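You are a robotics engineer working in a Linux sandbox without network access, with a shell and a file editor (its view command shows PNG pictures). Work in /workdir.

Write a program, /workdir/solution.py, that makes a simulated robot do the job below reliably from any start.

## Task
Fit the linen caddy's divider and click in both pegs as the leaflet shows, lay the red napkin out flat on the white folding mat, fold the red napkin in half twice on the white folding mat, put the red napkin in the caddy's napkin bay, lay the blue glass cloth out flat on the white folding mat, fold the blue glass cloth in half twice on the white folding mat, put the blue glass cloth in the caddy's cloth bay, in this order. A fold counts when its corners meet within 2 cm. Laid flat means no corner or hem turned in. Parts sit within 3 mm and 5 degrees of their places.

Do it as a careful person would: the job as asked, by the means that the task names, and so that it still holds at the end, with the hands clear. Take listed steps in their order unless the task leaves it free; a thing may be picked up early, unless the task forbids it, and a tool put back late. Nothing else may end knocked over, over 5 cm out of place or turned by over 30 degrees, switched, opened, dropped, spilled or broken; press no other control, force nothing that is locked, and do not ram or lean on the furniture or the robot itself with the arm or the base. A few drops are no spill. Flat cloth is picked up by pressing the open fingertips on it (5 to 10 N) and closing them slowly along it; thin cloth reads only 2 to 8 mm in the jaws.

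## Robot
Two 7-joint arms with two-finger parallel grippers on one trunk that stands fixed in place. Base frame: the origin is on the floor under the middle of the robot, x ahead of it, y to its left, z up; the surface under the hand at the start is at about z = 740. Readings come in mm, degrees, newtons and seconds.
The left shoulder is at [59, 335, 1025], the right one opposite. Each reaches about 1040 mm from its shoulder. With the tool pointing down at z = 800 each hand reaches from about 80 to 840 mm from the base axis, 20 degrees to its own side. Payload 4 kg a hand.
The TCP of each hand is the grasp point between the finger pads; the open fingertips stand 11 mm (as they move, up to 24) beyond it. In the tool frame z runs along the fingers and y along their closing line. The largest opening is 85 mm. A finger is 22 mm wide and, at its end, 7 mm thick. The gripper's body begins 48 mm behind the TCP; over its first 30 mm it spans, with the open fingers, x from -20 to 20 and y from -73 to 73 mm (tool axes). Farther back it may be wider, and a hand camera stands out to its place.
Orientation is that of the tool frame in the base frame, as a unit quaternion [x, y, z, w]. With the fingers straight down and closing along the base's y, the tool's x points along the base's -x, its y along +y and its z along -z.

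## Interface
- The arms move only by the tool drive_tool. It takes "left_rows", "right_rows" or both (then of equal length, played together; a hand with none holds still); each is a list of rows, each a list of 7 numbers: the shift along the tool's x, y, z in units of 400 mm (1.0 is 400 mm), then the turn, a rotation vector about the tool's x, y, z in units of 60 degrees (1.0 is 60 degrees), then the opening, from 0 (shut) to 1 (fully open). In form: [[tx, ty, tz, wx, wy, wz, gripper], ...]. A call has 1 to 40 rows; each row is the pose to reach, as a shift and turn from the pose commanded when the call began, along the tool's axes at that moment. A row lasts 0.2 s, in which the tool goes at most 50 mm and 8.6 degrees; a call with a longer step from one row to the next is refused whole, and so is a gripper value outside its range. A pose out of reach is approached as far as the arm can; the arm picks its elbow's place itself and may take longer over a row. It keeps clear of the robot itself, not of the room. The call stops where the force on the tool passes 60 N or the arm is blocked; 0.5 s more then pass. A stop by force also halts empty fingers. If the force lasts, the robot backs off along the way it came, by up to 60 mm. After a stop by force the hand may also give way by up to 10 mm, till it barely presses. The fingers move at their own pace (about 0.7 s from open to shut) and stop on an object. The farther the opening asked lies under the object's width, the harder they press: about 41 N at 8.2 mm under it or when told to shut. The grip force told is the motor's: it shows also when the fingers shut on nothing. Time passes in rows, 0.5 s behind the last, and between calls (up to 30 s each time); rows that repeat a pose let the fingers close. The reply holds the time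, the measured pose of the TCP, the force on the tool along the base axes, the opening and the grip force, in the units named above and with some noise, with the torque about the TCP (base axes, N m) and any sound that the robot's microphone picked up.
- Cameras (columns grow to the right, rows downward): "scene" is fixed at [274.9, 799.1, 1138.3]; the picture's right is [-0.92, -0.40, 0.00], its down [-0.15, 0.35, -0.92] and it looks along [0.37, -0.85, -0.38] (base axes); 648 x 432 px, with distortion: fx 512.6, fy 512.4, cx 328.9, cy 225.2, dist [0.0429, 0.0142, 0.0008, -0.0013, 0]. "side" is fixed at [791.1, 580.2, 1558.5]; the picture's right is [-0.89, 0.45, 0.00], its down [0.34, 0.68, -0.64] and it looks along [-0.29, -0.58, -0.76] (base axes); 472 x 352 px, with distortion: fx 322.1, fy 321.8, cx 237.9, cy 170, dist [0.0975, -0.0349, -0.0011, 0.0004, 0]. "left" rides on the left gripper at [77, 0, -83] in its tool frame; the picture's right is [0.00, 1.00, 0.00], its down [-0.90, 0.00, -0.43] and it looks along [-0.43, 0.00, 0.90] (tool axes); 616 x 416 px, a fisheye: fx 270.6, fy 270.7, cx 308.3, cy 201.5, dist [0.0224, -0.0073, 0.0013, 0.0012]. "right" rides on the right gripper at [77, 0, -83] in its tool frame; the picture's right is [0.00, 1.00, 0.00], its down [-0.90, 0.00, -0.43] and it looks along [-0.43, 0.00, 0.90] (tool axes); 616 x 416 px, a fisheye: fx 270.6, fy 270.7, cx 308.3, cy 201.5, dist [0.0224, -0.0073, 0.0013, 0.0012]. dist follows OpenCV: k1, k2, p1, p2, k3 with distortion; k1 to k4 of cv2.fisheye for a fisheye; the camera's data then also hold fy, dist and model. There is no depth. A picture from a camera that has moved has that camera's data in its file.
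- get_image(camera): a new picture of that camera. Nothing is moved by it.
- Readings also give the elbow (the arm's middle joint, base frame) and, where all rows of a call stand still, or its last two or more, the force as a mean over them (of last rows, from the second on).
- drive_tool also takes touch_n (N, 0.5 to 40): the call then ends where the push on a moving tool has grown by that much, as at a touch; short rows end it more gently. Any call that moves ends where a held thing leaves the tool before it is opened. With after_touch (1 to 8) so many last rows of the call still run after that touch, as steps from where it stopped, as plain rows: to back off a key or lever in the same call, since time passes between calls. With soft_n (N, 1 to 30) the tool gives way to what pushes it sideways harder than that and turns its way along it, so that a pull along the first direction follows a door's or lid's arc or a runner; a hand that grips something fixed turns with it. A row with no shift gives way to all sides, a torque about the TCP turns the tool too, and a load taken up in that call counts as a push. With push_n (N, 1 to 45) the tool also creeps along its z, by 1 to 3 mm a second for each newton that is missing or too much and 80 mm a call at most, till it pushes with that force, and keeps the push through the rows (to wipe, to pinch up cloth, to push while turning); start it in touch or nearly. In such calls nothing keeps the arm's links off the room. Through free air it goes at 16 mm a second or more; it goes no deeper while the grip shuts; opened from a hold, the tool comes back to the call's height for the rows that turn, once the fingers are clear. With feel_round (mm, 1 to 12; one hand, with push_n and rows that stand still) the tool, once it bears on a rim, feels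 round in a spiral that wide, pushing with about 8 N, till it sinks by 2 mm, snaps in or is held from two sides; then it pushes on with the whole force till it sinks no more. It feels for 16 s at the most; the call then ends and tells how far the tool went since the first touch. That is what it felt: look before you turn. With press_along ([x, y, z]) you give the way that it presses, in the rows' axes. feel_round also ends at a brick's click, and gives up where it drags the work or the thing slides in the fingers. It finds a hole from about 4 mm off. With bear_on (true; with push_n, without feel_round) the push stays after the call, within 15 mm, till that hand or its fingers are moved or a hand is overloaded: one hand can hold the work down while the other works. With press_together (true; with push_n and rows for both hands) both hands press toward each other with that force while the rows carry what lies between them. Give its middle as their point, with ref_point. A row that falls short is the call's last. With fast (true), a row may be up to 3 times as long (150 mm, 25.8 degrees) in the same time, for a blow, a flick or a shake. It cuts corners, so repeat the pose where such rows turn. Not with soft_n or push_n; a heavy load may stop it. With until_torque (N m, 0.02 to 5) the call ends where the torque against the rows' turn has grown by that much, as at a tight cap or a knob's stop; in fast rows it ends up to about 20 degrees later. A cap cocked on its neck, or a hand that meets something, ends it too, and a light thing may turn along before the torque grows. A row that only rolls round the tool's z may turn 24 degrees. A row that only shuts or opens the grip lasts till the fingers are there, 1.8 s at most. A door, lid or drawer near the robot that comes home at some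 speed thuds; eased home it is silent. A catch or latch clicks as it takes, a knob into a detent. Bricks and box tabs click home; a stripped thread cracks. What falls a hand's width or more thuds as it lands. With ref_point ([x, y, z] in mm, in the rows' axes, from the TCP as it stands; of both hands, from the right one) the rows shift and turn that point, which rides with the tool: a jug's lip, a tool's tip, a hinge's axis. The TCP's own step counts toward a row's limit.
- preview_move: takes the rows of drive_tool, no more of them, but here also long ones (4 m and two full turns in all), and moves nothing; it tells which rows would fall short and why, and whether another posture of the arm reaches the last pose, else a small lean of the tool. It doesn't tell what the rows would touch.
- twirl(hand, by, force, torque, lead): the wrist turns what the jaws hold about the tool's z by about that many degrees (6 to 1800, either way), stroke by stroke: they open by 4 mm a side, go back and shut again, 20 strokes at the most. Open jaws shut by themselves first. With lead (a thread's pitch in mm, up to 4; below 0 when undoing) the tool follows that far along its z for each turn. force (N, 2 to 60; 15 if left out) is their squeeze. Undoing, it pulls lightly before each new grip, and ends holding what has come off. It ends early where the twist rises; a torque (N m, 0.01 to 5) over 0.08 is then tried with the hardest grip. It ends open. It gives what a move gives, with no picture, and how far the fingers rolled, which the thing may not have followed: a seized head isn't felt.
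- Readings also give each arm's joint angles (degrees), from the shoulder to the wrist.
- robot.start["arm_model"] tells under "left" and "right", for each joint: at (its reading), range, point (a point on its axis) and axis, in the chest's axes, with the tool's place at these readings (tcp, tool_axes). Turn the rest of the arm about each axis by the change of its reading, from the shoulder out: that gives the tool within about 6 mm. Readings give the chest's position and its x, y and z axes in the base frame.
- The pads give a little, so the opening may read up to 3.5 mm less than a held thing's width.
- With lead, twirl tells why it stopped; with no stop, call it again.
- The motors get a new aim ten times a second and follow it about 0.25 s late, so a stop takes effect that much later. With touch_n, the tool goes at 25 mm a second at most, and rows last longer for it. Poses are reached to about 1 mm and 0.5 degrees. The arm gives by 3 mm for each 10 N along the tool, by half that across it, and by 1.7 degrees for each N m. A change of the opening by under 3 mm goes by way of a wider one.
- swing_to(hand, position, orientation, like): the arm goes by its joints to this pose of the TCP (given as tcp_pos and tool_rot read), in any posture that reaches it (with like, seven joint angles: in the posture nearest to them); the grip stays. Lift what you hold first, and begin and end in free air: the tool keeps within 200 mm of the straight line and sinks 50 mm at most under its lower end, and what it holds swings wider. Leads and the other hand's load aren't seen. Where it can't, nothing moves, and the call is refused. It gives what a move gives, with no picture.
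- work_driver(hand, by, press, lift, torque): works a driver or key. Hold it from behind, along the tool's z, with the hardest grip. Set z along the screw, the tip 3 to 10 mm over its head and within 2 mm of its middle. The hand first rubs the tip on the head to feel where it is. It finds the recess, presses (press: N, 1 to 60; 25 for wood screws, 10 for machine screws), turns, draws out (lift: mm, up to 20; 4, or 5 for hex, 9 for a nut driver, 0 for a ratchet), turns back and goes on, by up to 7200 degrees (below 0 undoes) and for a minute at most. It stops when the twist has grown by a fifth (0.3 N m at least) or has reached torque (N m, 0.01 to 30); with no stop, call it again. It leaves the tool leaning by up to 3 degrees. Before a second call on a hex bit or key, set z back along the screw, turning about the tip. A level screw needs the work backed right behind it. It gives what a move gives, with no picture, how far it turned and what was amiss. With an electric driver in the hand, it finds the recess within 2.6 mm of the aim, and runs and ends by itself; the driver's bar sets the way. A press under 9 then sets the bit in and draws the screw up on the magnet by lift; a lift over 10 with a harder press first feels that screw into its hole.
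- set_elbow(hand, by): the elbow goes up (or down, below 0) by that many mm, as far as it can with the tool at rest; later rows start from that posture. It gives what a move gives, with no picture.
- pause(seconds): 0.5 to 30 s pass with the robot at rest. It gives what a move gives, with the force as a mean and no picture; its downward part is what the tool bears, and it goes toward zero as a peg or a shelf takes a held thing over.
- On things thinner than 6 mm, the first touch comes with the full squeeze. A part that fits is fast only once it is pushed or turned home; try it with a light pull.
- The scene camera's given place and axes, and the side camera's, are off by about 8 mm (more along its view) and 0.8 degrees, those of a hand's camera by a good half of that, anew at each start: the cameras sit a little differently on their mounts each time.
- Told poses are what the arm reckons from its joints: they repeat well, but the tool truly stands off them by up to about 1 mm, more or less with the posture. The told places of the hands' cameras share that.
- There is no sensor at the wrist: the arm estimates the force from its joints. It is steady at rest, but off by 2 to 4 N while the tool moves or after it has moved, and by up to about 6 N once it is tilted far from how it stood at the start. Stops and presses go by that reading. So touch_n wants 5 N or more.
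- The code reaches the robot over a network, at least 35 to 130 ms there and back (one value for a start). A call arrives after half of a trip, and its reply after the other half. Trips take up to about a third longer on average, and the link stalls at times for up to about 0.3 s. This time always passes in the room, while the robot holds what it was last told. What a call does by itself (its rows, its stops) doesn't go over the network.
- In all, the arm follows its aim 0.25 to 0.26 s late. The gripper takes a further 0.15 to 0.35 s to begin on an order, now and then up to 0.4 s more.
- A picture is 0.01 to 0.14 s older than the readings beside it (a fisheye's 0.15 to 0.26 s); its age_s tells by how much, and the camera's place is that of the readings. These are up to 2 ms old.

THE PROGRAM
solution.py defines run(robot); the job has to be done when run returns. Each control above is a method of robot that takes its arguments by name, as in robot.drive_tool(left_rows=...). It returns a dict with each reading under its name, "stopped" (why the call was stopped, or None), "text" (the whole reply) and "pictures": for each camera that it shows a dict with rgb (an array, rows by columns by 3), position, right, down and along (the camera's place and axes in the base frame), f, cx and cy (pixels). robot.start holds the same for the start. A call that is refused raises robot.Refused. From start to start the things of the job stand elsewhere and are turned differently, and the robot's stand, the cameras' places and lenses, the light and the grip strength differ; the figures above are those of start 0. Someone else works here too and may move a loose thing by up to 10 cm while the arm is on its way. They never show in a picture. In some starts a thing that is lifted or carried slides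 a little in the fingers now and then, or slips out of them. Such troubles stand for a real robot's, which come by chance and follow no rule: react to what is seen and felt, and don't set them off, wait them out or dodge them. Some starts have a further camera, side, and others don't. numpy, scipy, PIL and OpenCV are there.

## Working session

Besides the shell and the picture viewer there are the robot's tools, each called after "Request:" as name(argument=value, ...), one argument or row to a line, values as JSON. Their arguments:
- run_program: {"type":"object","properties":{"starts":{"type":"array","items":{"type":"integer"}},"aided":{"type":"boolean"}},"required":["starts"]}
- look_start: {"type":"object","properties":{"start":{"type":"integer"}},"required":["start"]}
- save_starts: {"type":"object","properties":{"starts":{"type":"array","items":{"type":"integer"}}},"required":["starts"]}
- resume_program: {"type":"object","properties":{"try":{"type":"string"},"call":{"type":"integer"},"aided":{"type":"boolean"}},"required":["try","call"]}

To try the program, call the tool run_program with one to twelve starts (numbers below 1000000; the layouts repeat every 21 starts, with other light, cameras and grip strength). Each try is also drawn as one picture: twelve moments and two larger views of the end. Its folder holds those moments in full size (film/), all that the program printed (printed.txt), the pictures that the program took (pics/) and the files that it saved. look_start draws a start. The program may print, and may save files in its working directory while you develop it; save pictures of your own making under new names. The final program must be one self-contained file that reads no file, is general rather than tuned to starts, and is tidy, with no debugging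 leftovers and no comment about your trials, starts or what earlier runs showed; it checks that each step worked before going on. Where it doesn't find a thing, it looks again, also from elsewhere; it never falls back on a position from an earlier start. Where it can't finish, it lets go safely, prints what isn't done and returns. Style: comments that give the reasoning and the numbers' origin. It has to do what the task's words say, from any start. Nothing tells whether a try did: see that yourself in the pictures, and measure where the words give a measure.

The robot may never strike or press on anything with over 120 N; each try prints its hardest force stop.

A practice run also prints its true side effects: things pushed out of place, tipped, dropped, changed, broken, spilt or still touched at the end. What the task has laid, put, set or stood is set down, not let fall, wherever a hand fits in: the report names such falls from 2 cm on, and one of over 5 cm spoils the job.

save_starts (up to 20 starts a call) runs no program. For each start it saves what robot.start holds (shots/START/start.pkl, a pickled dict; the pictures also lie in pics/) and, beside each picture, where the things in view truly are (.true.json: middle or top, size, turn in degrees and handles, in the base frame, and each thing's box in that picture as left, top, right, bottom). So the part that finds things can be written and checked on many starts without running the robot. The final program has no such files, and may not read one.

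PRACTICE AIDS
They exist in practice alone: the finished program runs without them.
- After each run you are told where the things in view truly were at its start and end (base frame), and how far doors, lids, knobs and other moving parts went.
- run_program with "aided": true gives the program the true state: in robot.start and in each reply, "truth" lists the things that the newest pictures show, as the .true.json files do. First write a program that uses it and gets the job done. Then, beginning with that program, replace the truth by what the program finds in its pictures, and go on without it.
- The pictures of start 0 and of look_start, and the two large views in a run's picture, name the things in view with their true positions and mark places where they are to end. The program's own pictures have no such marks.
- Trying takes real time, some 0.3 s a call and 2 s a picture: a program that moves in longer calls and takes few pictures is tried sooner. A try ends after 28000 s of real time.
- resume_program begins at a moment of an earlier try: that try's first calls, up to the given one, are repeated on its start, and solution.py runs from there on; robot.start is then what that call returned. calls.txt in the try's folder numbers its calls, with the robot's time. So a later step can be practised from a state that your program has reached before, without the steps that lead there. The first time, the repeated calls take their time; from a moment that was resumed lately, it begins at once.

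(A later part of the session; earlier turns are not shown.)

```bash
cd /workdir; cat src/75_hands.py src/78_touch.py src/85_fold.py
```

```text
# ---------------------------------------------------------------- handling cloth

# A point of a hand's course. `tips` are places for the fingertips' lowest point, all with the same
# tool axes. The fingers close along `way`. `pitch` puts the wrist ahead along the way and `roll` to
# the left of it; each degree that reach takes from the pitch costs `firm`.
Station = collections.namedtuple('Station', 'tips way pitch firm opening roll care', defaults=(0, 0, 0))
# A pinch: the outer finger lands `outside` an edge and the inner one `width` mm farther `inward`.
# Of that width the outer finger covers `sweep`. It is lower by `drop`, which lets it scrape the mat.
# A leaning fingertip scrapes with one corner only, so each square degree of lean costs `care`.
Grip = collections.namedtuple('Grip', 'edge inward width outside sweep drop care')

WIPE = 38.0
LEANS = np.arange(-44, 45, 4.0)


def edge_grip(bench, edge, inward, width, outside=6, drop=2.2):
    """A pinch on the cloth's edge. The wider it is, the better it holds and the more it kinks the cloth.

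    The inner finger holds the cloth still and the outer one sweeps, but only as far as the mat's
    edge if it lands beside the mat: it would catch on that step."""
    steps = np.arange(0, width + 1, 2.0)
    ends = edge + (steps[:, None, None] - outside) * inward + np.outer([-11, 11], np.cross(UP, inward))
    inside = (MAT_HALF - np.abs((ends - bench.mat) @ bench.mat_axes)[..., :2]).min(2).max(1)
    catches = inside[0] < 2 and inside.max() > -2
    return Grip(edge, inward, width, outside, steps[np.argmax(inside > -4)] if catches else width, drop,
                np.interp(width, (44, 52), (0.15, 0.03)))


def anchor(grip):
    """Where the fingers meet."""
    return grip.edge + (grip.sweep - grip.outside) * grip.inward


def pinch_station(bench, grip):
    outer, inner = (grip.edge + (along - grip.outside) * grip.inward for along in (0, grip.width))
    drop = grip.drop + bench.floor(inner) - bench.floor(outer)
    return Station([at((outer + inner) / 2, bench.floor(outer))], grip.inward, -np.degrees(drop / grip.width), 4, grip.width, 0, grip.care)


def release_station(tips, way, pitch=15, wipe=WIPE):
    """Pinched cloth stands upright in the jaws; pitched ahead, it falls forward when they open."""
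    return Station([tips, tips + wipe * way], way, pitch, 0.6, 16)


def hand_options(bench, hand, course, facing, liked):
    """For each lean about the closing line that the hand may grip with: its cost and the poses along a course.

    `liked` is the lean of a grip that is already made."""
    arm, every = bench.bot.arm[hand], np.arange(len(LEANS))
    gripping = LEANS if liked is None else np.full(len(LEANS), liked)
    total, chosen, wound = (0.4 * np.abs(gripping) + course[0].care * gripping ** 2) * (liked is None), [], None
    for tips, way, pitch, firm, opening, roll, _ in course:
        # Only in free air may the hand roll otherwise than wished.
        changes, rolls = grid(np.arange(-60, 61, 5) if firm < 1 else [0],
                              roll + np.arange(-45, 46, 15) if firm < 0.3 else [roll]).T
        axes = turn(np.cross(UP, way), pitch + changes) @ tool(bearing(way) + 90 * facing, LEANS[:, None] - facing * rolls)
        offsets = -TIP * axes[..., 2] + (np.abs(axes[..., 2, :2]) @ [11, opening / 2 + 4])[..., None] * UP
        cost = firm * np.abs(changes) + 0.12 * np.abs(rolls - roll)
        for point in tips:
            cost = cost + np.interp(arm.slack(point + offsets, axes), (-300, 6, 60), (900, 1, 0))
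            if point[2] < CADDY_FLOOR + 70:
                cost = cost + 8 * np.maximum(4 - clearance(point + offsets, axes, opening, bench.obstacles()), 0)
        # A change of lean twists the cloth in the jaws, and the last joint can't pass from one of its ends to the other.
        twist = np.abs(LEANS - gripping[:, None])[..., None]
        cost = cost + (1e3 * twist if firm >= 1 else firm * (0.2 * twist + 0.012 * twist ** 2))
        last_joint = arm.wrist(tips[0] + offsets, axes)[3]
        cost = cost + np.interp(np.abs(last_joint), (110, 135, 160), (0, 2, 15))
        if wound is not None:
            cost = cost + np.maximum(np.abs(last_joint - wound[:, None, None]) - 100, 0)
        if not chosen and liked is not None:
            cost = cost + 1e3 * (every[:, None] != every)[..., None]
        best = np.unravel_index(cost.reshape(len(LEANS), -1).argmin(1), last_joint.shape)
        total, wound = total + cost[(every, *best)], last_joint[best]
        chosen.append([(tips[0] + offset, rot, None) for offset, rot in zip(offsets[best], axes[best])])
    return list(zip(total, zip(*chosen)))


def plan(bench, courses, facings=None, leans=None):
    """The cheapest poses along one or two hands' courses that keep the arms apart, and their cost.

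    A facing is 1 for the camera left of the way and -1 for right."""
    options = [sorted((option for facing in ((1, -1) if facings is None else facings[hand])
                       for option in hand_options(bench, hand, course, facing, leans[hand] if leans else None)),
                      key=lambda option: option[0])[:20] for hand, course in courses.items()]
    for choice in sorted(itertools.product(*options), key=lambda choice: sum(cost for cost, _ in choice)):
        poses = {hand: list(option[1]) for hand, option in zip(courses, choice)}
        if len(poses) == 1 or all(bench.bot.gap(*pair) > 28 for pair in zip(poses['left'], poses['right'])):
            return sum(cost for cost, _ in choice), poses
    return np.inf, None


def lean_of(axes):
    return np.degrees(np.arcsin(axes[2, 0]))


def facing_of(axes, way):
    return 1 if np.cross(way, axes[:, 0])[2] > 0 else -1


def facing_away(grips):
    """Facings that keep two hands' cameras on their outer sides."""
    middle = np.mean([anchor(grip) for grip in grips.values()], 0)
    return {h: (1 if np.cross(grip.inward, anchor(grip) - middle)[2] > 0 else -1,) for h, grip in grips.items()}


def hover(bench, grips, poses):
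    """Go above the first poses of the courses, and tell whether the robot finds all of them in reach."""
    bot = bench.bot
    for hand in set(HANDS) - set(grips):
        bench.alone(HANDS[hand == 'left'])
    # Hands that work side by side turn into their poses farther apart.
    middle = np.mean([poses[h][0][0] for h in grips], 0)
    aside = {h: unit(poses[h][0][0] - middle) * max(110 - length(poses[h][0][0] - middle), 0) for h in grips}
    bot.travel({h: (poses[h][0][0] + aside[h] + 60 * UP, poses[h][0][1], grip.width) for h, grip in grips.items()})
    bot.go({h: [(poses[h][0][0] + 35 * UP, None, None)] for h in grips}, step=30, rest=1)
    bot.raise_elbows(grips)
    joints(bench, 'hover')  #DEV
    return bot.reaches(poses)


def first_in_reach(bench, options):
    """Hover for the cheapest of (cost, grips, poses, ...) that the robot can carry out, and return it."""
    for option in sorted(options, key=lambda option: option[0])[:4]:
        if option[0] < 150 and hover(bench, *option[1:3]):
            return option
    raise Setback('the arms would not reach')


def pinch(bench, grips, poses, tries=3):
    """Press the open fingertips down and close them slowly, then lift a little to see that they hold."""
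    bot = bench.bot
    for attempt in range(tries):
        # A miss has pushed the edge in, so the next try is wider on that side.
        widths = {h: min(grip.width + P['wider'] * attempt, bot.FULL) for h, grip in grips.items()}
        sweeps = {h: (2 * grip.sweep / grip.width - 1) * grip.inward for h, grip in grips.items()}
        bot.go({h: [(poses[h][0][0] + 0.4 * (widths[h] - grip.width) * sweeps[h] + rise * UP, poses[h][0][1], widths[h])
                    for rise in (22, 22, 22, 4)[0 if attempt else 2:]] for h, grip in grips.items()}, step=30, rest=1)
        first = dict(widths)  #DEV
        for _ in range(3):
            # A row that only shuts would last till the fingers are there, hence the 0.3 mm to and fro.
            widths = {h: bot.opening(h) for h in grips}
            shares = np.r_[0, 0, np.linspace(0, 1, 3 + int(max(widths.values()) / 5)), 1]
            if not bot.drive({h: [(bot.place(h) + 0.42 * widths[h] * share * sweeps[h] + 0.3 * (k % 2) * grip.inward,
                                   bot.axes(h), widths[h] * (1 - share)) for k, share in enumerate(shares)]
                              for h, grip in grips.items()}, push_n=P['press'])['stopped']:
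                break
        # The first 4 mm only take the push off, which lets the jaws finish closing.
        bot.drive({h: [(bot.place(h) + rise * UP + (rise - 4) / 2 * sweeps[h], bot.axes(h), 0) for rise in (4, 5, 12, 19, 19)] for h in grips})
        print('  pinched', [(h[0], 'W%d' % first[h], 'lean%d' % lean_of(bot.axes(h)), bot.opening(h)) for h in grips], in_jaws(bench, grips))  #DEV
        # Jaws that stay over 14 mm apart have caught on something hard.
        grips = {h: grip for h, grip in grips.items() if not bot.holding(h, 1.15) or bot.opening(h) > 14}
        if not grips:
            return
    raise Setback('the fingers missed the cloth')


def room_ahead(bench, place, axes, opening, way, wanted):
    """How much of a wanted way a hand can go before it comes within 3 mm of the caddy or the holder."""
    steps = np.arange(0, wanted + 1, 2.0)
    blocked = clearance(place + steps[:, None] * way, axes, opening, bench.obstacles()) < 3
    return steps[max(blocked.argmax() - 1, 0)] if blocked.any() else wanted


def release(bench, ways, wipe=WIPE):
    """Open while moving on, so that the rear finger stays behind the cloth and then strokes it down."""
    bot = bench.bot
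    starts = {h: bot.place(h) for h in ways}
    room = {h: room_ahead(bench, starts[h], bot.axes(h), 16, way, wipe) for h, way in ways.items()}
    bot.drive({h: [(starts[h] + min(ahead, room[h]) * way, bot.axes(h), 16) for ahead in (0, 1, 3, 5, 6, 6)] for h, way in ways.items()})
    bot.go({h: [(starts[h] + room[h] * way + rise * UP, None, None) for rise in (0, 30)] for h, way in ways.items()}, step=12)


def lay_hem(bench, ways):
    """Let go of a hem that stands in the jaws, and turn it down.

    The rear finger follows the hem's own arc: a level stroke would drag the cloth along."""
    bot = bench.bot
    starts = {h: bot.place(h) for h in ways}
    room = {h: room_ahead(bench, starts[h] - 3 * UP, bot.axes(h), 14, way, 24) for h, way in ways.items()}
    arc = (0, 0), (1, 0), (3, 0), (5, 0), (5, 0), (5, 7), (5, 14), (12, 13), (18, 9), (22, 3), (24, -2), (24, -3), (24, -3), (24, 8), (24, 35)
    print('  room', room)  #DEV
    bot.drive({h: [(starts[h] + min(ahead, room[h]) * way + rise * UP, bot.axes(h), 14) for ahead, rise in arc] for h, way in ways.items()})


def smoothing_station(bench, pin, outward, pitch):
    return Station([at(pin + along * outward, bench.floor(pin) + 1.5) for along in (4, 35)], outward, -pitch, 4, 70, 0, 0.03)


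def smooth(bench, pins, pitch=1.2):
    """Hold the cloth down with one finger and sweep the other one outward over it, by opening the jaws.

    That turns down what stands up, opens what is turned in on top and draws out ridges, all without
    shifting the cloth. `pins` lists (where the holding finger goes, the way outward); two hands
    work at a time where they can."""
    bot, pins = bench.bot, list(pins)

    def pose(hand, opening, rise):
        station, axes = stations[hand], poses[hand][0][1]
        across = axes[:, 1] * np.sign(axes[:, 1] @ station.way)
        return (station.tips[0] + (opening / 2 - 4) * across - finger_reach(opening) * axes[:, 2]
                + (11 * abs(axes[2, 0]) + rise) * UP, axes)

    while pins:
        options = []
        for shares in [{h: 0} for h in HANDS] + [dict(zip(HANDS, pair)) for k in range(1, len(pins)) for pair in ((0, k), (k, 0))]:
            if len(shares) == 1 or (pins[shares['left']][0] - pins[shares['right']][0])[1] > 120:
                stations = {h: smoothing_station(bench, *pins[k], pitch) for h, k in shares.items()}
                cost, poses = plan(bench, {h: [station] for h, station in stations.items()})
                options.append((cost - 12 * len(shares), shares, stations, poses))
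        cost, shares, stations, poses = min(options, key=lambda option: option[0])
        pins = [pin for k, pin in enumerate(pins) if k not in shares.values()]
        if cost > 60:
            print('  smooth skipped', round(cost))  #DEV
            continue
        bot.travel({h: (*pose(h, 8, 30), 8) if h in shares else bot.parked(h) for h in HANDS}, level=830)
        bot.go({h: [(*pose(h, 8, 4), 8)] for h in shares}, step=25, rest=1)
        # The fingers begin a row later than the arm, so they are told a row earlier.
        openings = np.r_[8, 8, 8, np.linspace(8, 70, 13), 70, 70]
        bot.drive({h: [(*pose(h, before, 4 - 0.3 * (k % 2)), opening) for k, (before, opening) in enumerate(zip(openings, openings[1:]))]
                   for h in shares}, push_n=P['ironF'])
        print('  smoothed', round(cost), [(h[0], 'lean%d' % lean_of(bot.axes(h)), 'z%.1f' % (bot.place(h) - pose(h, 70, 0)[0])[2], bot.opening(h), bot.force(h).round().tolist()) for h in shares], bot.state['stopped'] or '')  #DEV
        bot.go({h: [(bot.place(h) + 30 * UP, None, None)] for h in shares}, step=25)


def drag(bench, hand):
    """Let the cloth hang from one hand and lay it out toward the right, so that a corner trails on the mat."""
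    bot = bench.bot
    start, end = bench.on_mat(10, 135), bench.on_mat(P['drag_x'], -215)
    way = unit(end - start)
    # The longest hang is the diagonal, 420 mm.
    course = [Station([start + (end - start) * share + rise * UP], way, 10, 0.1)
              for share, rise in ((0, 420), (0.05, 330), (0.45, 150), (0.86, 45))]
    poses = plan(bench, {hand: course + [release_station(end + 6 * UP, way, 25)]}, leans={hand: 0})[1][hand]
    bot.travel({hand: poses[0]}, rest=2, level=1020)
    bot.raise_elbows([hand])
    bot.go({hand: poses[1:]}, step=35)
    head = bot.tips(hand)
    release(bench, {hand: way})
    return head, way


def put_down(bench):
    """After a setback: lay down whatever cloth is still held, and lift the hands clear."""
    bot = bench.bot
    high = [h for h in HANDS if bot.holding(h) and bot.tips(h)[2] > CADDY_RIM + 30]
    try:
        if len(high) == 2:
            # The plain way for two hands: ahead and down as far as they get, without turning.
            shift = bench.on_mat(110, -20, MAT_TOP + 25) - (bot.tips('left') + bot.tips('right')) / 2
            bot.drive({h: bot.between(bot.pose(h), (bot.place(h) + shift, bot.axes(h), 0), 16) for h in HANDS})
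            high = [h for h in HANDS if bot.tips(h)[2] > CADDY_RIM + 30][-1:]
        free = [h for h in HANDS if h not in high]
        bot.go({h: [(None, None, max(bot.asked[h], 25))] for h in free}, rest=3)
        bot.travel({h: bot.parked(h) for h in free})
        for hand in high:
            drag(bench, hand)
    except Setback as trouble:
        print('  put_down:', trouble)  #DEV
        for hand in HANDS:
            if bot.holding(hand):
                place, axes, _ = bot.pose(hand)
                level = CADDY_RIM + 60 if clearance(at(place, MAT_TOP + 45), axes, 30, bench.obstacles()) < 5 else MAT_TOP + 45
                bot.drive({hand: bot.between(bot.pose(hand), (at(place, level), axes, 0), 14)})
            bot.drive({hand: [(bot.place(hand) + rise * UP, bot.axes(hand), 40) for rise in (0, 0, 0, 30, 60)]})


# ---------------------------------------------------------------- fingertip work

LAYER = 1.2  # by so much each layer of cloth lifts a fingertip that presses with 6 N
FACE = grid(np.arange(-11, 12, 2), np.arange(-7, 8, 2), TIP)  # the end of the shut fingers, in the tool frame


def share_out(bench, regions, way):
    """Who works on each region (a list of points) with shut fingertips, and with which tool axes.

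    Returns turns, each {hand: (index of the region, axes)}. Two hands work at once where they can."""
    def best(shares):
        cost, poses = min((plan(bench, {h: [Station(regions[k], closing, 0, 0.6, 6, 0, 0.01)] for h, k in shares.items()})
                           for closing in (way, np.cross(UP, way))), key=lambda option: option[0])
        return cost, poses and {h: (k, poses[h][0][1]) for h, k in shares.items()}

    singles = [min((best({h: k}) for h in HANDS), key=lambda option: option[0]) for k in range(len(regions))]
    options = [(sum(cost for cost, _ in singles) + 25, [turn for _, turn in singles])]
    for order in itertools.permutations(range(2)) if len(regions) == 2 else ():
        if (regions[order[0]][0] - regions[order[1]][0])[1] > -60:
            cost, together = best(dict(zip(HANDS, order)))
            options.append((cost, [together]))
    return min(options, key=lambda option: option[0])[1]


def touching(point, axes, inwards=()):
    """The TCP's place at which the shut fingertips stand on a point, or reach just up to it along some ways."""
    face = FACE @ axes.T
    low = face[face[:, 2] < face[:, 2].min() + LAYER / 2]
    reach = sum(inward * ((low - low.mean(0)) @ inward).max() for inward in inwards)
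    return point - at(low.mean(0) + reach, face[:, 2].min())


def approach(bench, poses):
    """Bring shut fingertips 25 mm over where they will touch; a hand without work is parked."""
    bot = bench.bot
    above = {h: (place + 25 * UP, axes, 0) for h, (place, axes) in poses.items()}
    if all(length(bot.place(h) - above[h][0]) < 110 and np.abs(bot.axes(h) - above[h][1]).max() < 0.1 for h in above):
        bot.go({h: [(at(bot.place(h), above[h][0][2]), None, 0), above[h]] for h in above}, step=30)
    else:
        bot.travel({h: above.get(h) or bot.parked(h) for h in HANDS}, level=850, rest=1)


def lift_off(bench, hands):
    """The first millimetres go slowly: they take off the push, and with it the arm's sideways strain."""
    bot = bench.bot
    bot.drive({h: [(bot.place(h) + rise * UP, bot.axes(h), 0) for rise in (2, 4, 12, 28)] for h in hands})


def nudge(bench, shifts, way):
    """Press a fingertip on the cloth at each point and slide it by its shift.

    The pads grip cloth better than the mat does, and the mat better than cloth, so only the top layer follows."""
    bot = bench.bot
    for turn in share_out(bench, [[point, point + shift] for point, shift in shifts], way):
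        poses = {h: (touching(shifts[k][0], axes), axes) for h, (k, axes) in turn.items()}
        approach(bench, poses)
        count = 2 + int(max(length(shifts[k][1]) for k, _ in turn.values()) / 4)
        before = own_or_none(bench)  #DEV
        bot.drive({h: [(poses[h][0] + 7 * UP + share * shifts[k][1], axes, 0) for share in np.r_[[0] * 5, np.linspace(0, 1, count), 1]]
                   for h, (k, axes) in turn.items()}, push_n=P['nudgeF'])
        lift_off(bench, turn)
        moved(bench, before, [shifts[k][1] for k, _ in turn.values()])  #DEV


def feel(bench, regions, way, searches):
    """Run a search in each region and return their results.

    A search is a generator: it yields the arguments of touching() and is sent the height felt there."""
    bot, results = bench.bot, [None] * len(searches)
    for turn in share_out(bench, regions, way):
        asked = {h: next(searches[k]) for h, (k, _) in turn.items()}
        while asked:
            poses = {h: (touching(point, turn[h][1], inwards), turn[h][1]) for h, (point, inwards) in asked.items()}
            approach(bench, poses)
            bot.drive({h: [(place + rise * UP, axes, 0) for rise in [14] + [8] * 7] for h, (place, axes) in poses.items()}, push_n=6)
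            heights = {h: bot.place(h)[2] - poses[h][0][2] for h in poses}
            felt(bench, asked, heights)  #DEV
            for hand, height in heights.items():
                try:
                    asked[hand] = searches[turn[hand][0]].send(height)
                except StopIteration as end:
                    results[turn[hand][0]] = end.value
                    del asked[hand]
            if len(asked) < len(poses):
                lift_off(bench, poses)
    return results


# ---------------------------------------------------------------- folding

HEM = 21.0  # so much of a pinched hem stands upright in the jaws


def hem_grip(bench, outline, corner, beside, along, width, drop):
    """A pinch on the edge between two corners, `along` mm from the first."""
    way = unit(beside - corner)
    inward = np.cross(UP, way) * np.sign(np.cross(UP, way) @ (outline.middle - corner))
    offsets = outline.rim - corner - along * way
    # The outer finger has to clear whatever sticks out most across its width.
    near = (length(np.cross(offsets, inward)) < 12) & (length(offsets) < 40)
    edge = corner + along * way + min(offsets[near] @ inward, default=0) * inward
    grips = [edge_grip(bench, edge, inward, width - spare, 10 - spare, drop) for spare in (0, 2, 4)]
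    return next((grip for grip in grips if grip.sweep == grip.width), grips[0])


def folding_course(bench, grip, moved, goals, level):
    """Carry a pinch over to its mirror image, in which the edge `moved` lies on the edge `goals`.

    Both edges are pairs of corners, and it is the first ones that have to meet."""
    old, new = unit(moved[1] - moved[0]), unit(goals[1] - goals[0])
    mirror = np.outer(new, old) + np.outer(np.cross(new, UP), np.cross(UP, old))
    start, way = at(anchor(grip), MAT_TOP), -mirror @ grip.inward
    end = at(goals[0] + mirror @ (grip.edge + (HEM + P['short']) * grip.inward - moved[0]), MAT_TOP + level)
    swing = wrap(bearing(way) - bearing(grip.inward))
    # The arc stays a tenth inside the half circle about the crease, so the lower half isn't lifted.
    arc = [Station([start + (end - start) * s + np.sin(np.pi * s) ** 0.8 * 0.45 * length(end - start) * UP],
                   turn(UP, s * swing) @ grip.inward, -3, 0.29) for s in np.arange(1, 8) / 8]
    return [pinch_station(bench, grip)] + arc + [Station([end, end + 24 * way], way, -3, 0.6, 14)]


def end_of(corners, way, first):
    """The two corners that lie farthest along a way; of these the one farthest along `first` leads."""
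    return sorted(sorted(corners, key=lambda corner: corner @ way)[2:], key=lambda corner: -corner @ first)


def halved(outline, way):
    """The outline that a fold along this way should leave."""
    moved, goals = (end_of(outline.corners()[0], sign * way, np.cross(UP, way)) for sign in (-1, 1))
    ring = goals + [(goals[k] + moved[k]) / 2 for k in (1, 0)]
    return Outline(np.concatenate([np.linspace(ring[k - 1], ring[k], 100, endpoint=False) for k in range(4)]), True)


def fold_options(bench, outline, way, opened=None):
    """The ways to share a fold between the hands, as (cost, grips, poses, courses, way).

    For the second fold, `opened` points from the first crease to the open side."""
    first, second = np.cross(UP, way) if opened is None else opened, opened is not None
    moved, goals = (end_of(outline.corners()[0], sign * way, first) for sign in (-1, 1))
    grips = [hem_grip(bench, outline, *moved[::order], *values) for order, values in zip((1, -1), P['second'] if second else [P['first']] * 2)]
    if second:
        # The hands are too wide to stand upright this close. Beside the crease, one layer brings the other along.
        grips[1] = grips[1]._replace(care=0.01)
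    courses = [folding_course(bench, grip, moved[::order], goals[::order], P['level2'] if second else P['level1']) for grip, order in zip(grips, (1, -1))]
    options = []
    for hands in itertools.permutations(HANDS):
        taken, own = dict(zip(hands, grips)), dict(zip(hands, courses))
        if (taken['left'].edge - taken['right'].edge)[1] > -60:
            cost, poses = plan(bench, own, facing_away(taken) if second else None)
            # A fold needs the whole sweep, to catch every layer and to keep the cloth in its place.
            options.append((cost + 30 * sum(grip.sweep < grip.width for grip in grips), taken, poses, own, way))
    return options
```

```bash
cd /workdir; cat src/80_cloth.py dev/f3.py
```

```text
# ---------------------------------------------------------------- laying flat

SIDE = {'left': 1, 'right': -1}


def lifting_course(bench, grips, hand):
    """From two pinches straight up, then round and over until the cloth hangs across the mat."""
    tips = {h: anchor(grip) - 4 * grip.inward for h, grip in grips.items()}
    line, middle, grip = tips['left'] - tips['right'], (tips['left'] + tips['right']) / 2, grips[hand]
    swing, square = wrap(bearing(bench.mat_axes[:, 1]) - bearing(line)), unit(np.cross(line, UP))
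    # The closing line turns the short way until it is square to the line between the hands.
    ahead, first = 1 if square @ grip.inward > 0 else -1, pinch_station(bench, grip)
    return [first._replace(way=ahead * first.way, pitch=ahead * first.pitch),
            Station([at(tips[hand], MAT_TOP + 90)], ahead * grip.inward, 0, 0.19)] + [
        Station([at(middle + moved * (bench.mat - middle) + SIDE[hand] * turn(UP, swung * swing) @ line / 2, MAT_TOP + rise)],
                turn(UP, swung * swing) @ square, 0, 0.1, 0, 28 * SIDE[hand])
        for moved, swung, rise in ((0.3, 0, 200), (0.7, 0.2, 290), (1, 0.6, 320), (1, 1, 320))]


def laying_course(bench, hand, span, hang, ahead, aside, beyond):
    """Lay the hanging cloth down away from the robot, dragging it, until the hands are `ahead` of the mat's middle.

    With `beyond` its hem is first let down past the table's edge, 197 mm before the mat's middle.
    Drawn up over that edge and over the mat's, the trailing tips can't get under the cloth."""
    x, side = bench.mat_axes[:, 0], SIDE[hand]
    if beyond:
        path = (-185, hang + 32), (-222, hang + 15), (-222, hang - 50), (-150, hang - 70), (ahead - 160, 140), (ahead - 85, 60)
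    else:
        path = (ahead - hang - 40, hang + 30), (ahead - hang - 22, hang - 5), (ahead - hang + 45, hang - 50), (ahead - 110, 100)
    y = aside + side * span / 2
    # A corner is let go along its diagonal and well pitched, else its tip keeps standing up.
    return [Station([bench.on_mat(along, y, MAT_TOP + rise)], x, 12, 0.1, 0, 28 * side) for along, rise in path] + [
        Station([bench.on_mat(ahead - 45, y, MAT_TOP + 30)], turn(UP, 30 * side) @ x, 20, 0.2),
        release_station(bench.on_mat(ahead, y, MAT_TOP + 4), turn(UP, 45 * side) @ x, 20, wipe=10)]


def turns_over(grips):
    """Whether the side that is now on top will lie underneath."""
    line = grips['left'].edge - grips['right'].edge
    return sum(np.cross(grip.inward, line)[2] for grip in grips.values()) > 0


def pair_plans(bench, grips):
    """The ways to share two grips between the hands, as (cost, grips, poses)."""
    for one, other in (grips, grips[::-1]):
        line, taken = one.edge - other.edge, {'left': one, 'right': other}
        # The arms don't cross: the left hand is the left one, or at the cloth's left side the far one.
        if unit(line) @ bench.mat_axes[:, 1] > (-0.4 if unit(line) @ bench.mat_axes[:, 0] > 0 else 0.35):
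            cost, poses = plan(bench, {h: lifting_course(bench, taken, h) + laying_course(
                bench, h, min(length(line) + 10, 285), 280, 135, 0, False) for h in HANDS})
            yield cost, taken, poses


def stretch(bench, longest):
    """Move the hands apart until the cloth between them is taut. Returns their span."""
    bot, across, zero = bench.bot, bench.mat_axes[:, 1], None
    while True:
        span = length(bot.tips('left') - bot.tips('right')) + 10
        bot.go({h: [(bot.place(h) + SIDE[h] * 5 * across, None, None)] for h in HANDS})
        pull = (bot.force('right') - bot.force('left')) @ across / 2
        # The force reading shifts by a few newtons whenever the arms start to move, so the first step sets its zero.
        zero = pull if zero is None else zero
        print(' %.0f:%.1f' % (span, pull - zero), end='')  #DEV
        if not all(bot.holding(h) for h in HANDS):
            raise Setback('the cloth slid from the fingers')
        if pull - zero > 3 or span > longest:
            return span - 1.2 * (pull - zero) - 2


def spread(bench, grips, poses, size, odds):
    """Lift the cloth by two pinches, pull it taut between them and lay it out on the mat."""
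    bot, x = bench.bot, bench.mat_axes[:, 0]
    pinch(bench, grips, poses)
    # A clean tip reads 2.4 mm at the most and takes 6 mm from the span; a kinked one takes more.
    held = sum(np.interp(bot.opening(h), (2.2, 3), (6, 16)) for h in HANDS)
    odds = {h: odds[h] if bot.opening(h) < 4.5 else min(odds[h], 0.5) for h in HANDS}
    bot.go({h: poses[h][1:6] for h in HANDS}, step=45, rest=1)
    bot.raise_elbows(HANDS)
    span = stretch(bench, length(size))
    cloth_probe(bench, 'hanging span %.0f' % span)  #DEV
    misses = np.abs(span + held - size)
    # The left hand stays 150 mm from the mat's middle at most, which leaves room beside the caddy.
    if misses.min() < 28:
        hang = size[1 - misses.argmin()] - held / 2
        ahead, aside = (hang - held / 2) / 2, min(5, 152 - (span + held) / 2)
    elif span > size.max():
        hang, ahead, aside = 230, 90, 135 - span / 2
    else:
        # The hem below the likelier corner comes to lie near the mat's middle.
        hang, ahead, aside = size.max(), 130, min((odds['right'] - odds['left']) * span / 3, 115 - span / 2)
    for beyond in (True, False)[int(misses.min() >= 28 or not P['beyond']):]:
        courses = {h: laying_course(bench, h, span, hang, ahead, aside, beyond) for h in HANDS}
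        cost, poses = plan(bench, courses, {h: (facing_of(bot.axes(h), x),) for h in HANDS}, {h: 0 for h in HANDS})
        print('  lay: held %.0f' % held, misses, 'beyond', beyond, 'cost %.0f' % cost, 'flip', turns_over(grips))  #DEV
        if cost < 300 and bot.reaches(poses):
            break
    else:
        raise Setback('the arms would not reach')
    bot.go({h: poses[h][:1 + beyond] for h in HANDS}, step=35, rest=3)
    bot.go({h: poses[h][1 + beyond:] for h in HANDS}, step=30)
    heads = [(bot.tips(h), 0.95 if misses.min() < 12 else odds[h]) for h in HANDS]
    cloth_probe(bench, 'down ' + in_jaws(bench, HANDS))  #DEV
    release(bench, {h: course[-1].way for h, course in courses.items()}, wipe=10)
    return heads, x


def corner_odds(outline, trail):
    """The outline's vertices with the chance that each is a corner of the cloth.

    A crease meets a hem at 90 degrees or more, so a sharper vertex is a corner unless a pinch made
    it. What trails last behind the hands hung lowest, and that is always a corner."""
    vertices, odds = outline.vertices(), []
    for vertex in vertices:
        chance = np.interp(vertex.angle, (95, 115, 150), (0.8, 0.3, 0.05))
        if trail is not None:
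            heads, way = trail
            if vertex.point @ way < (outline.rim @ way).min() + 12:
                chance = max(chance, np.interp(vertex.angle, (110, 150), (0.95, 0.5)))
            for head, was in heads:
                if length((vertex.point - head)[:2]) < 45:
                    chance = was * np.interp(vertex.angle, (115, 150), (1, 0.5))
        odds.append(chance)
    return vertices, odds


def promising_pairs(outline, size, trail):
    """Pairs of vertices for the two hands, as (promise, vertices, their odds of being corners)."""
    pairs = []
    for (a, p), (b, q) in itertools.combinations(zip(*corner_odds(outline, trail)), 2):
        apart = length(a.point - b.point)
        if apart < 105:
            continue
        match = np.interp(min(np.abs(apart + 4 - size)), (14, 35), (1, 0))
        straight = min(outline.waviness(a.index, b.index), outline.waviness(b.index, a.index)) < 16
        # Two neighbouring corners end the search. A corner and a point of its hem bring a neighbour to light.
        neighbours = 0 if apart > size.max() + 20 else 0.35 + 0.4 * match + 0.25 * match * straight
        ending = max(p * q, 0.5 * match * max(p, q)) * neighbours
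        opening = max(p, q) * (0.2 + 0.2 * straight + 0.1 * min(apart / 200, 1)) * (apart < size.max() + 20)
        # Taking the same two points again would change little.
        again = trail is not None and all(any(length((v.point - head)[:2]) < 50 for head, _ in trail[0]) for v in (a, b))
        pairs.append(((ending + (1 - ending) * opening) * (0.25 if again else 1), (a, b), (p, q)))
    return pairs


def vertex_grip(bench, vertex, chance, veer):
    """A fold springs out of the narrow pinch that suits a corner."""
    width = np.interp(chance, (0.5, 0.8, 0.9), (52, 42, P['tipW']))
    return edge_grip(bench, vertex.point, turn(UP, veer) @ vertex.inward, width, 9, width * np.radians(3))


def drag_by_an_edge(bench, outline, trail, missed):
    """Drag the cloth over the mat by its likeliest corner."""
    options = []
    for vertex, chance in zip(*corner_odds(outline, trail)):
        for hand, veer in itertools.product(HANDS, (0, -30, 30)):
            grip = vertex_grip(bench, vertex, chance, veer)
            cost, poses = plan(bench, {hand: [pinch_station(bench, grip)]})
            cost += 0.1 * abs(veer) + 25 * (hand == 'left') + 40 * (1 - chance)
            options.append((cost + 30 * sum(length(vertex.point - point) < 25 for point in missed), {hand: grip}, poses, chance))
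    _, grips, poses, chance = first_in_reach(bench, options)
    mark(bench, 'drag', list(grips.values()), [chance])  #DEV
    missed += [grip.edge for grip in grips.values()]
    pinch(bench, grips, poses)
    head, way = drag(bench, *grips)
    return [(head, chance)], way


def sides(outline, corners):
    """Like promising_pairs(), for a cloth that lies nearly flat."""
    vertices = []
    for corner in corners:
        inward = unit(corners.mean(0) - corner)
        near = outline.rim[length(np.cross(outline.rim - corner, inward)) < 11]
        vertices.append(Vertex(0, corner + ((near - corner) @ inward).min() * inward, inward, 90))
    return [(0.9, (vertices[k - 1], vertices[k]), (0.95, 0.95)) for k in range(4)]


def spread_once(bench, outline, size, pairs, trail, missed):
    """The most promising move that the arms can make. Returns where the hands let go, and their way.

    `missed` lists the points where a move has failed since the cloth last changed."""
    best = -np.inf, None
    pairs = [(promise * 0.6 ** sum(length(v.point - point) < 25 for v in pair for point in missed), pair, odds)
             for promise, pair, odds in pairs if length((outline.middle - bench.mat)[:2]) < 200]
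    for promise, pair, odds in sorted(pairs, key=lambda pair: -pair[0])[:6]:
        for veers in [(0, 0)] + list(itertools.product((25, -25), repeat=2)):
            if promise - 0.1 * any(veers) <= max(best[0], 0.12):
                break
            grips = [vertex_grip(bench, *choice) for choice in zip(pair, odds, veers)]
            for cost, taken, poses in pair_plans(bench, grips):
                # A pinch turns a tip under. Only if the cloth is turned over does it come to the top, to be smoothed out.
                merit = promise * (1 if turns_over(taken) else 1 - 0.4 * promise ** 2) - 0.1 * any(veers) - max(cost - 45, 0) / 200
                if cost < 130 and merit > best[0]:
                    best = merit, (taken, poses, size, dict(zip(HANDS, odds if taken['left'] is grips[0] else odds[::-1])))
                    best_cost = cost  #DEV
    if best[1] is None:
        return drag_by_an_edge(bench, outline, trail, missed)
    mark(bench, 'pair %.2f cost %.0f' % (best[0], best_cost), list(best[1][0].values()), list(best[1][3].values()))  #DEV
    missed += [grip.edge for grip in best[1][0].values()]
    if not hover(bench, *best[1][:2]):
        raise Setback('the arms would not reach')
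    return spread(bench, *best[1])


def flatness(outline, size):
    """None unless the cloth lies open; else its corners, how far short of each it ends, and whether its hems lie well."""
    if outline.area < 0.85 * size.prod():
        return None
    corners, gaps = outline.corners()
    ends = [outline.nearest(corner) for corner in corners]
    waves = max(outline.waviness(ends[k - 1], ends[k]) for k in range(4))
    sides = length(corners - np.roll(corners, 1, 0))
    short = min((np.tile(wanted, 2) - sides for wanted in (size, size[::-1])), key=lambda short: np.abs(short).sum()).max()
    print('  flat? gaps', gaps, 'waves %.0f short %.0f area %.2f' % (waves, short, outline.area / size.prod()))  #DEV
    if gaps.max() > 45 or waves > 35 or short > 45:
        return None
    # A hem that is turned in takes 20 mm or more from the outline, and a blunt corner some of that too.
    return corners, gaps, max(waves - 4, short) < 16 + max(gaps.max() - 10, 0) and outline.area > 0.955 * size.prod()


def lay_flat(bench, colour, around):
    """Returns the flat cloth's outline."""
    size, trail, missed, smoothed = CLOTH_SIDES[colour], None, [], 0
    for _ in range(ROUNDS):
        outline = see_cloth(bench, colour, around)
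        around = outline.middle
        corners, gaps, even = flatness(outline, size) or (None, None, False)
        defects(bench, corners, gaps)  #DEV
        # A tip that stands upright falls 9 mm short of its corner, one that is turned in 12 mm or more.
        if smoothed and even and gaps.max() < 9 and np.all(np.abs((corners - bench.mat) @ bench.mat_axes)[:, :2] < MAT_HALF + 10):
            return outline
        if smoothed and bench.bot.state['time_s'] > P['until'] and corners is not None: return outline  #DEV
        if bench.bot.state['time_s'] > P['until'] + 60: break  #DEV
        try:
            if corners is not None and (smoothed == 0 or smoothed < 3 and gaps.max() > 8):
                outward = unit(corners - corners.mean(0))
                smooth(bench, [(corner - max(62, 2 * gap + 10) * way, way) for corner, way, gap in zip(corners, outward, gaps) if gap > 8 or not smoothed])
                smoothed += 1
            else:
                pairs = promising_pairs(outline, size, trail) if corners is None else sides(outline, corners)
                trail = spread_once(bench, outline, size, pairs, trail, missed)
                around, missed, smoothed = bench.mat, [], 0
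        except Setback as trouble:
            print('Laying out the %s cloth: %s.' % (colour, trouble))
            if any(bench.bot.tips(h)[2] > CADDY_RIM + 30 and bench.bot.asked[h] == 0 for h in HANDS):
                trail, missed, around = None, [], bench.mat
            put_down(bench)
    raise Setback("the %s cloth won't lie flat" % colour)
TRUE_SIDES = {'red': np.array([298.0, 298.0]), 'blue': np.array([277.0, 311.0])}
def true_up(bench, colour, outline):
    """Draw the corners of the flat cloth to those of a rectangle in the middle of the mat."""
    for _ in range(4):
        corners = outline.corners()[0]
        local = (corners - bench.mat) @ bench.mat_axes
        half = min((TRUE_SIDES[colour][::order] / 2 for order in (1, -1)), key=lambda half: np.abs(np.abs(local[:, :2]).mean(0) - half).sum())
        shifts = np.array([bench.on_mat(*(np.sign(p[:2]) * half - [0, 3]), corner[2]) - corner for p, corner in zip(local, corners)])
        shifts -= shifts.mean(0) * min(1, 6 / length(shifts.mean(0)))
        outward = unit(corners - corners.mean(0)); need = 0.5 * length(shifts) + (shifts * outward).sum(1)
        print('true_up', shifts[:, :2].round().astype(int).tolist()); cs(bench, 'truth')
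        if length(shifts).max() < 6: break
        nudge(bench, [(at(corners[k] - 45 * outward[k], MAT_TOP), shifts[k]) for k in np.argsort(-need)[:2]], bench.mat_axes[:, 0])
        outline = see_cloth(bench, colour, bench.mat)
    return outline
def stack_corner(outline, goal, ways):
    """Where the outline's two edges near a corner would meet."""
    corner = goal
    for _ in range(2):
        local = (outline.rim - corner) @ np.transpose(ways)
        corner = corner + sum(way * max(local[(np.abs(local[:, 1 - k] + 21) < 11) & (np.abs(local[:, k]) < 70), k], default=0) for k, way in enumerate(ways))
    return at(corner, MAT_TOP)
def bare_spot(bench, outline, corner):
    spots = corner + grid(np.arange(-120, 121, 6), np.arange(-120, 121, 6), 0); rim = outline.rim[:, :2].astype(np.float32)
    spots = spots[(np.abs((spots - bench.mat) @ bench.mat_axes)[:, :2] < MAT_HALF - 1).all(1) & (clearance(spots + TIP * UP, tool(0), 20, bench.obstacles()) > 4)]
    return next(spot for spot in sorted(spots, key=lambda spot: length(spot - corner)) if cv2.pointPolygonTest(rim, spot[:2].tolist(), True) < -17)
def shortfalls(corner, ways, layers, bare):
    zero = yield bare, []
    found = []
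    for way, other in (ways, ways[::-1]):
        for depth in (5, 11, 17, 24, 32):
            if (yield corner - depth * way - 22 * other, [-way]) - zero > (layers - 0.45) * LAYER: break
        found.append(depth - 4)
    tip = (yield corner - (found[0] + 10) * ways[0] - (found[1] + 10) * ways[1], -np.array(ways)) - zero
    return np.array(found), tip / LAYER
def align(bench, colour, goals, layers):
    """goals: list of (corner of the bottom layer, its two outward ways)"""
    for attempt in range(P['rounds']):
        outline = see_cloth(bench, colour, bench.mat); report(bench, 'ONCE' if layers == 2 else 'TWICE', outline)
        corners = [stack_corner(outline, *goal) for goal in goals]; bares = [bare_spot(bench, outline, c) for c in corners]
        found = feel(bench, [[c - 10 * sum(ways), bare, c - 35 * sum(ways)] for c, (_, ways), bare in zip(corners, goals, bares)], goals[0][1][0],
                     [shortfalls(c, ways, layers, bare) for c, (_, ways), bare in zip(corners, goals, bares)])
        shifts = []
        for corner, (goal, ways), (short, tip) in zip(corners, goals, found):
            over = np.array(ways) @ (corner - goal); outer = over > short / 2
            shift = np.where(outer, -short, short) * (short > 3)
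            print('  over', over.round(), 'short', short, 'tip %.1f' % tip, 'shift', shift)
            shifts.append((corner - (28 + short * ~outer) @ np.array(ways), shift @ np.array(ways)))
        if max(length(shift) for _, shift in shifts) < 5: break
        nudge(bench, shifts, goals[0][1][0])
    else:
        outline = see_cloth(bench, colour, bench.mat); report(bench, 'ONCE' if layers == 2 else 'TWICE', outline)
    return outline
def fold(bench, options):
    bot = bench.bot
    print('  fold options', [(np.round(o[0]).item(), ''.join(h[0] for h in o[1]), round(bearing(o[4]))) for o in sorted(options, key=lambda o: o[0])[:4]])  #DEV
    _, grips, poses, courses, way = first_in_reach(bench, options)
    mark(bench, 'fold', list(grips.values()), [g.sweep for g in grips.values()])  #DEV
    layers(bench, grips, way)  #DEV
    pinch(bench, grips, poses)
    bot.go({h: poses[h][1:] for h in grips}, step=25, rest=1)
    print('  over pitch %s lean %s' % ([round(np.degrees(np.arcsin(-bot.axes(h)[:, 2] @ courses[h][-1].way))) for h in grips], [round(lean_of(bot.axes(h))) for h in grips]), in_jaws(bench, grips))  #DEV
    SNAP and snap(bench, 'over', ('scene',))
    lay_hem(bench, {h: course[-1].way for h, course in courses.items()}); cs(bench, 'laid')
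    return way
def fold_up(bench, colour, outline):
    x, y = bench.mat_axes.T[:2]
    outline = true_up(bench, colour, outline)
    plans = []
    for w1, w2 in ((x, -y), (-x, -y), (-y, x), (-y, -x), (x, y), (y, x)):
        later = min(o[0] for o in fold_options(bench, halved(outline, w1), w2, w1)) + 40 * (w1 @ y > 0.5 or w2 @ y > 0.5) + P['prefer'] * abs(w1 @ y)
        plans.append((min(o[0] for o in fold_options(bench, outline, w1)) + later, w1, w2))
    _, w1, w2 = min(plans, key=lambda p: p[0]); across = np.cross(UP, w1)
    goals = [(c, (w1, s * across)) for c, s in zip(end_of(outline.corners()[0], w1, across), (1, -1))]
    goals = [(stack_corner(outline, *g), g[1]) for g in goals]
    fold(bench, fold_options(bench, outline, w1))
    if P['sm1']: smooth(bench, [(c - 62 * unit(sum(ways)), unit(sum(ways))) for c, ways in goals], 2); cs(bench, 'smoothed')
    outline = align(bench, colour, goals, 2); checkpoint(bench, 'once')
    goal = (stack_corner(outline, end_of(outline.corners()[0], w2, w1)[0], (w2, w1)), (w2, w1))
    fold(bench, fold_options(bench, outline, w2, w1))
    if P['sm2']:
        see = see_cloth(bench, colour, bench.mat); report(bench, 'TWICE', see)
        smooth(bench, [(goal[0] - 62 * unit(w1 + w2), unit(w1 + w2))], 4); cs(bench, 'smoothed')
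    outline = align(bench, colour, [goal], 4)
    return outline, w1, w2
SNAP = True
P.update(first=(52,38,2.2),second=[(48,42,3.6),(16,42,3.6)],level1=6,level2=10,short=2,rounds=3,sm1=1,sm2=1,prefer=0)
```

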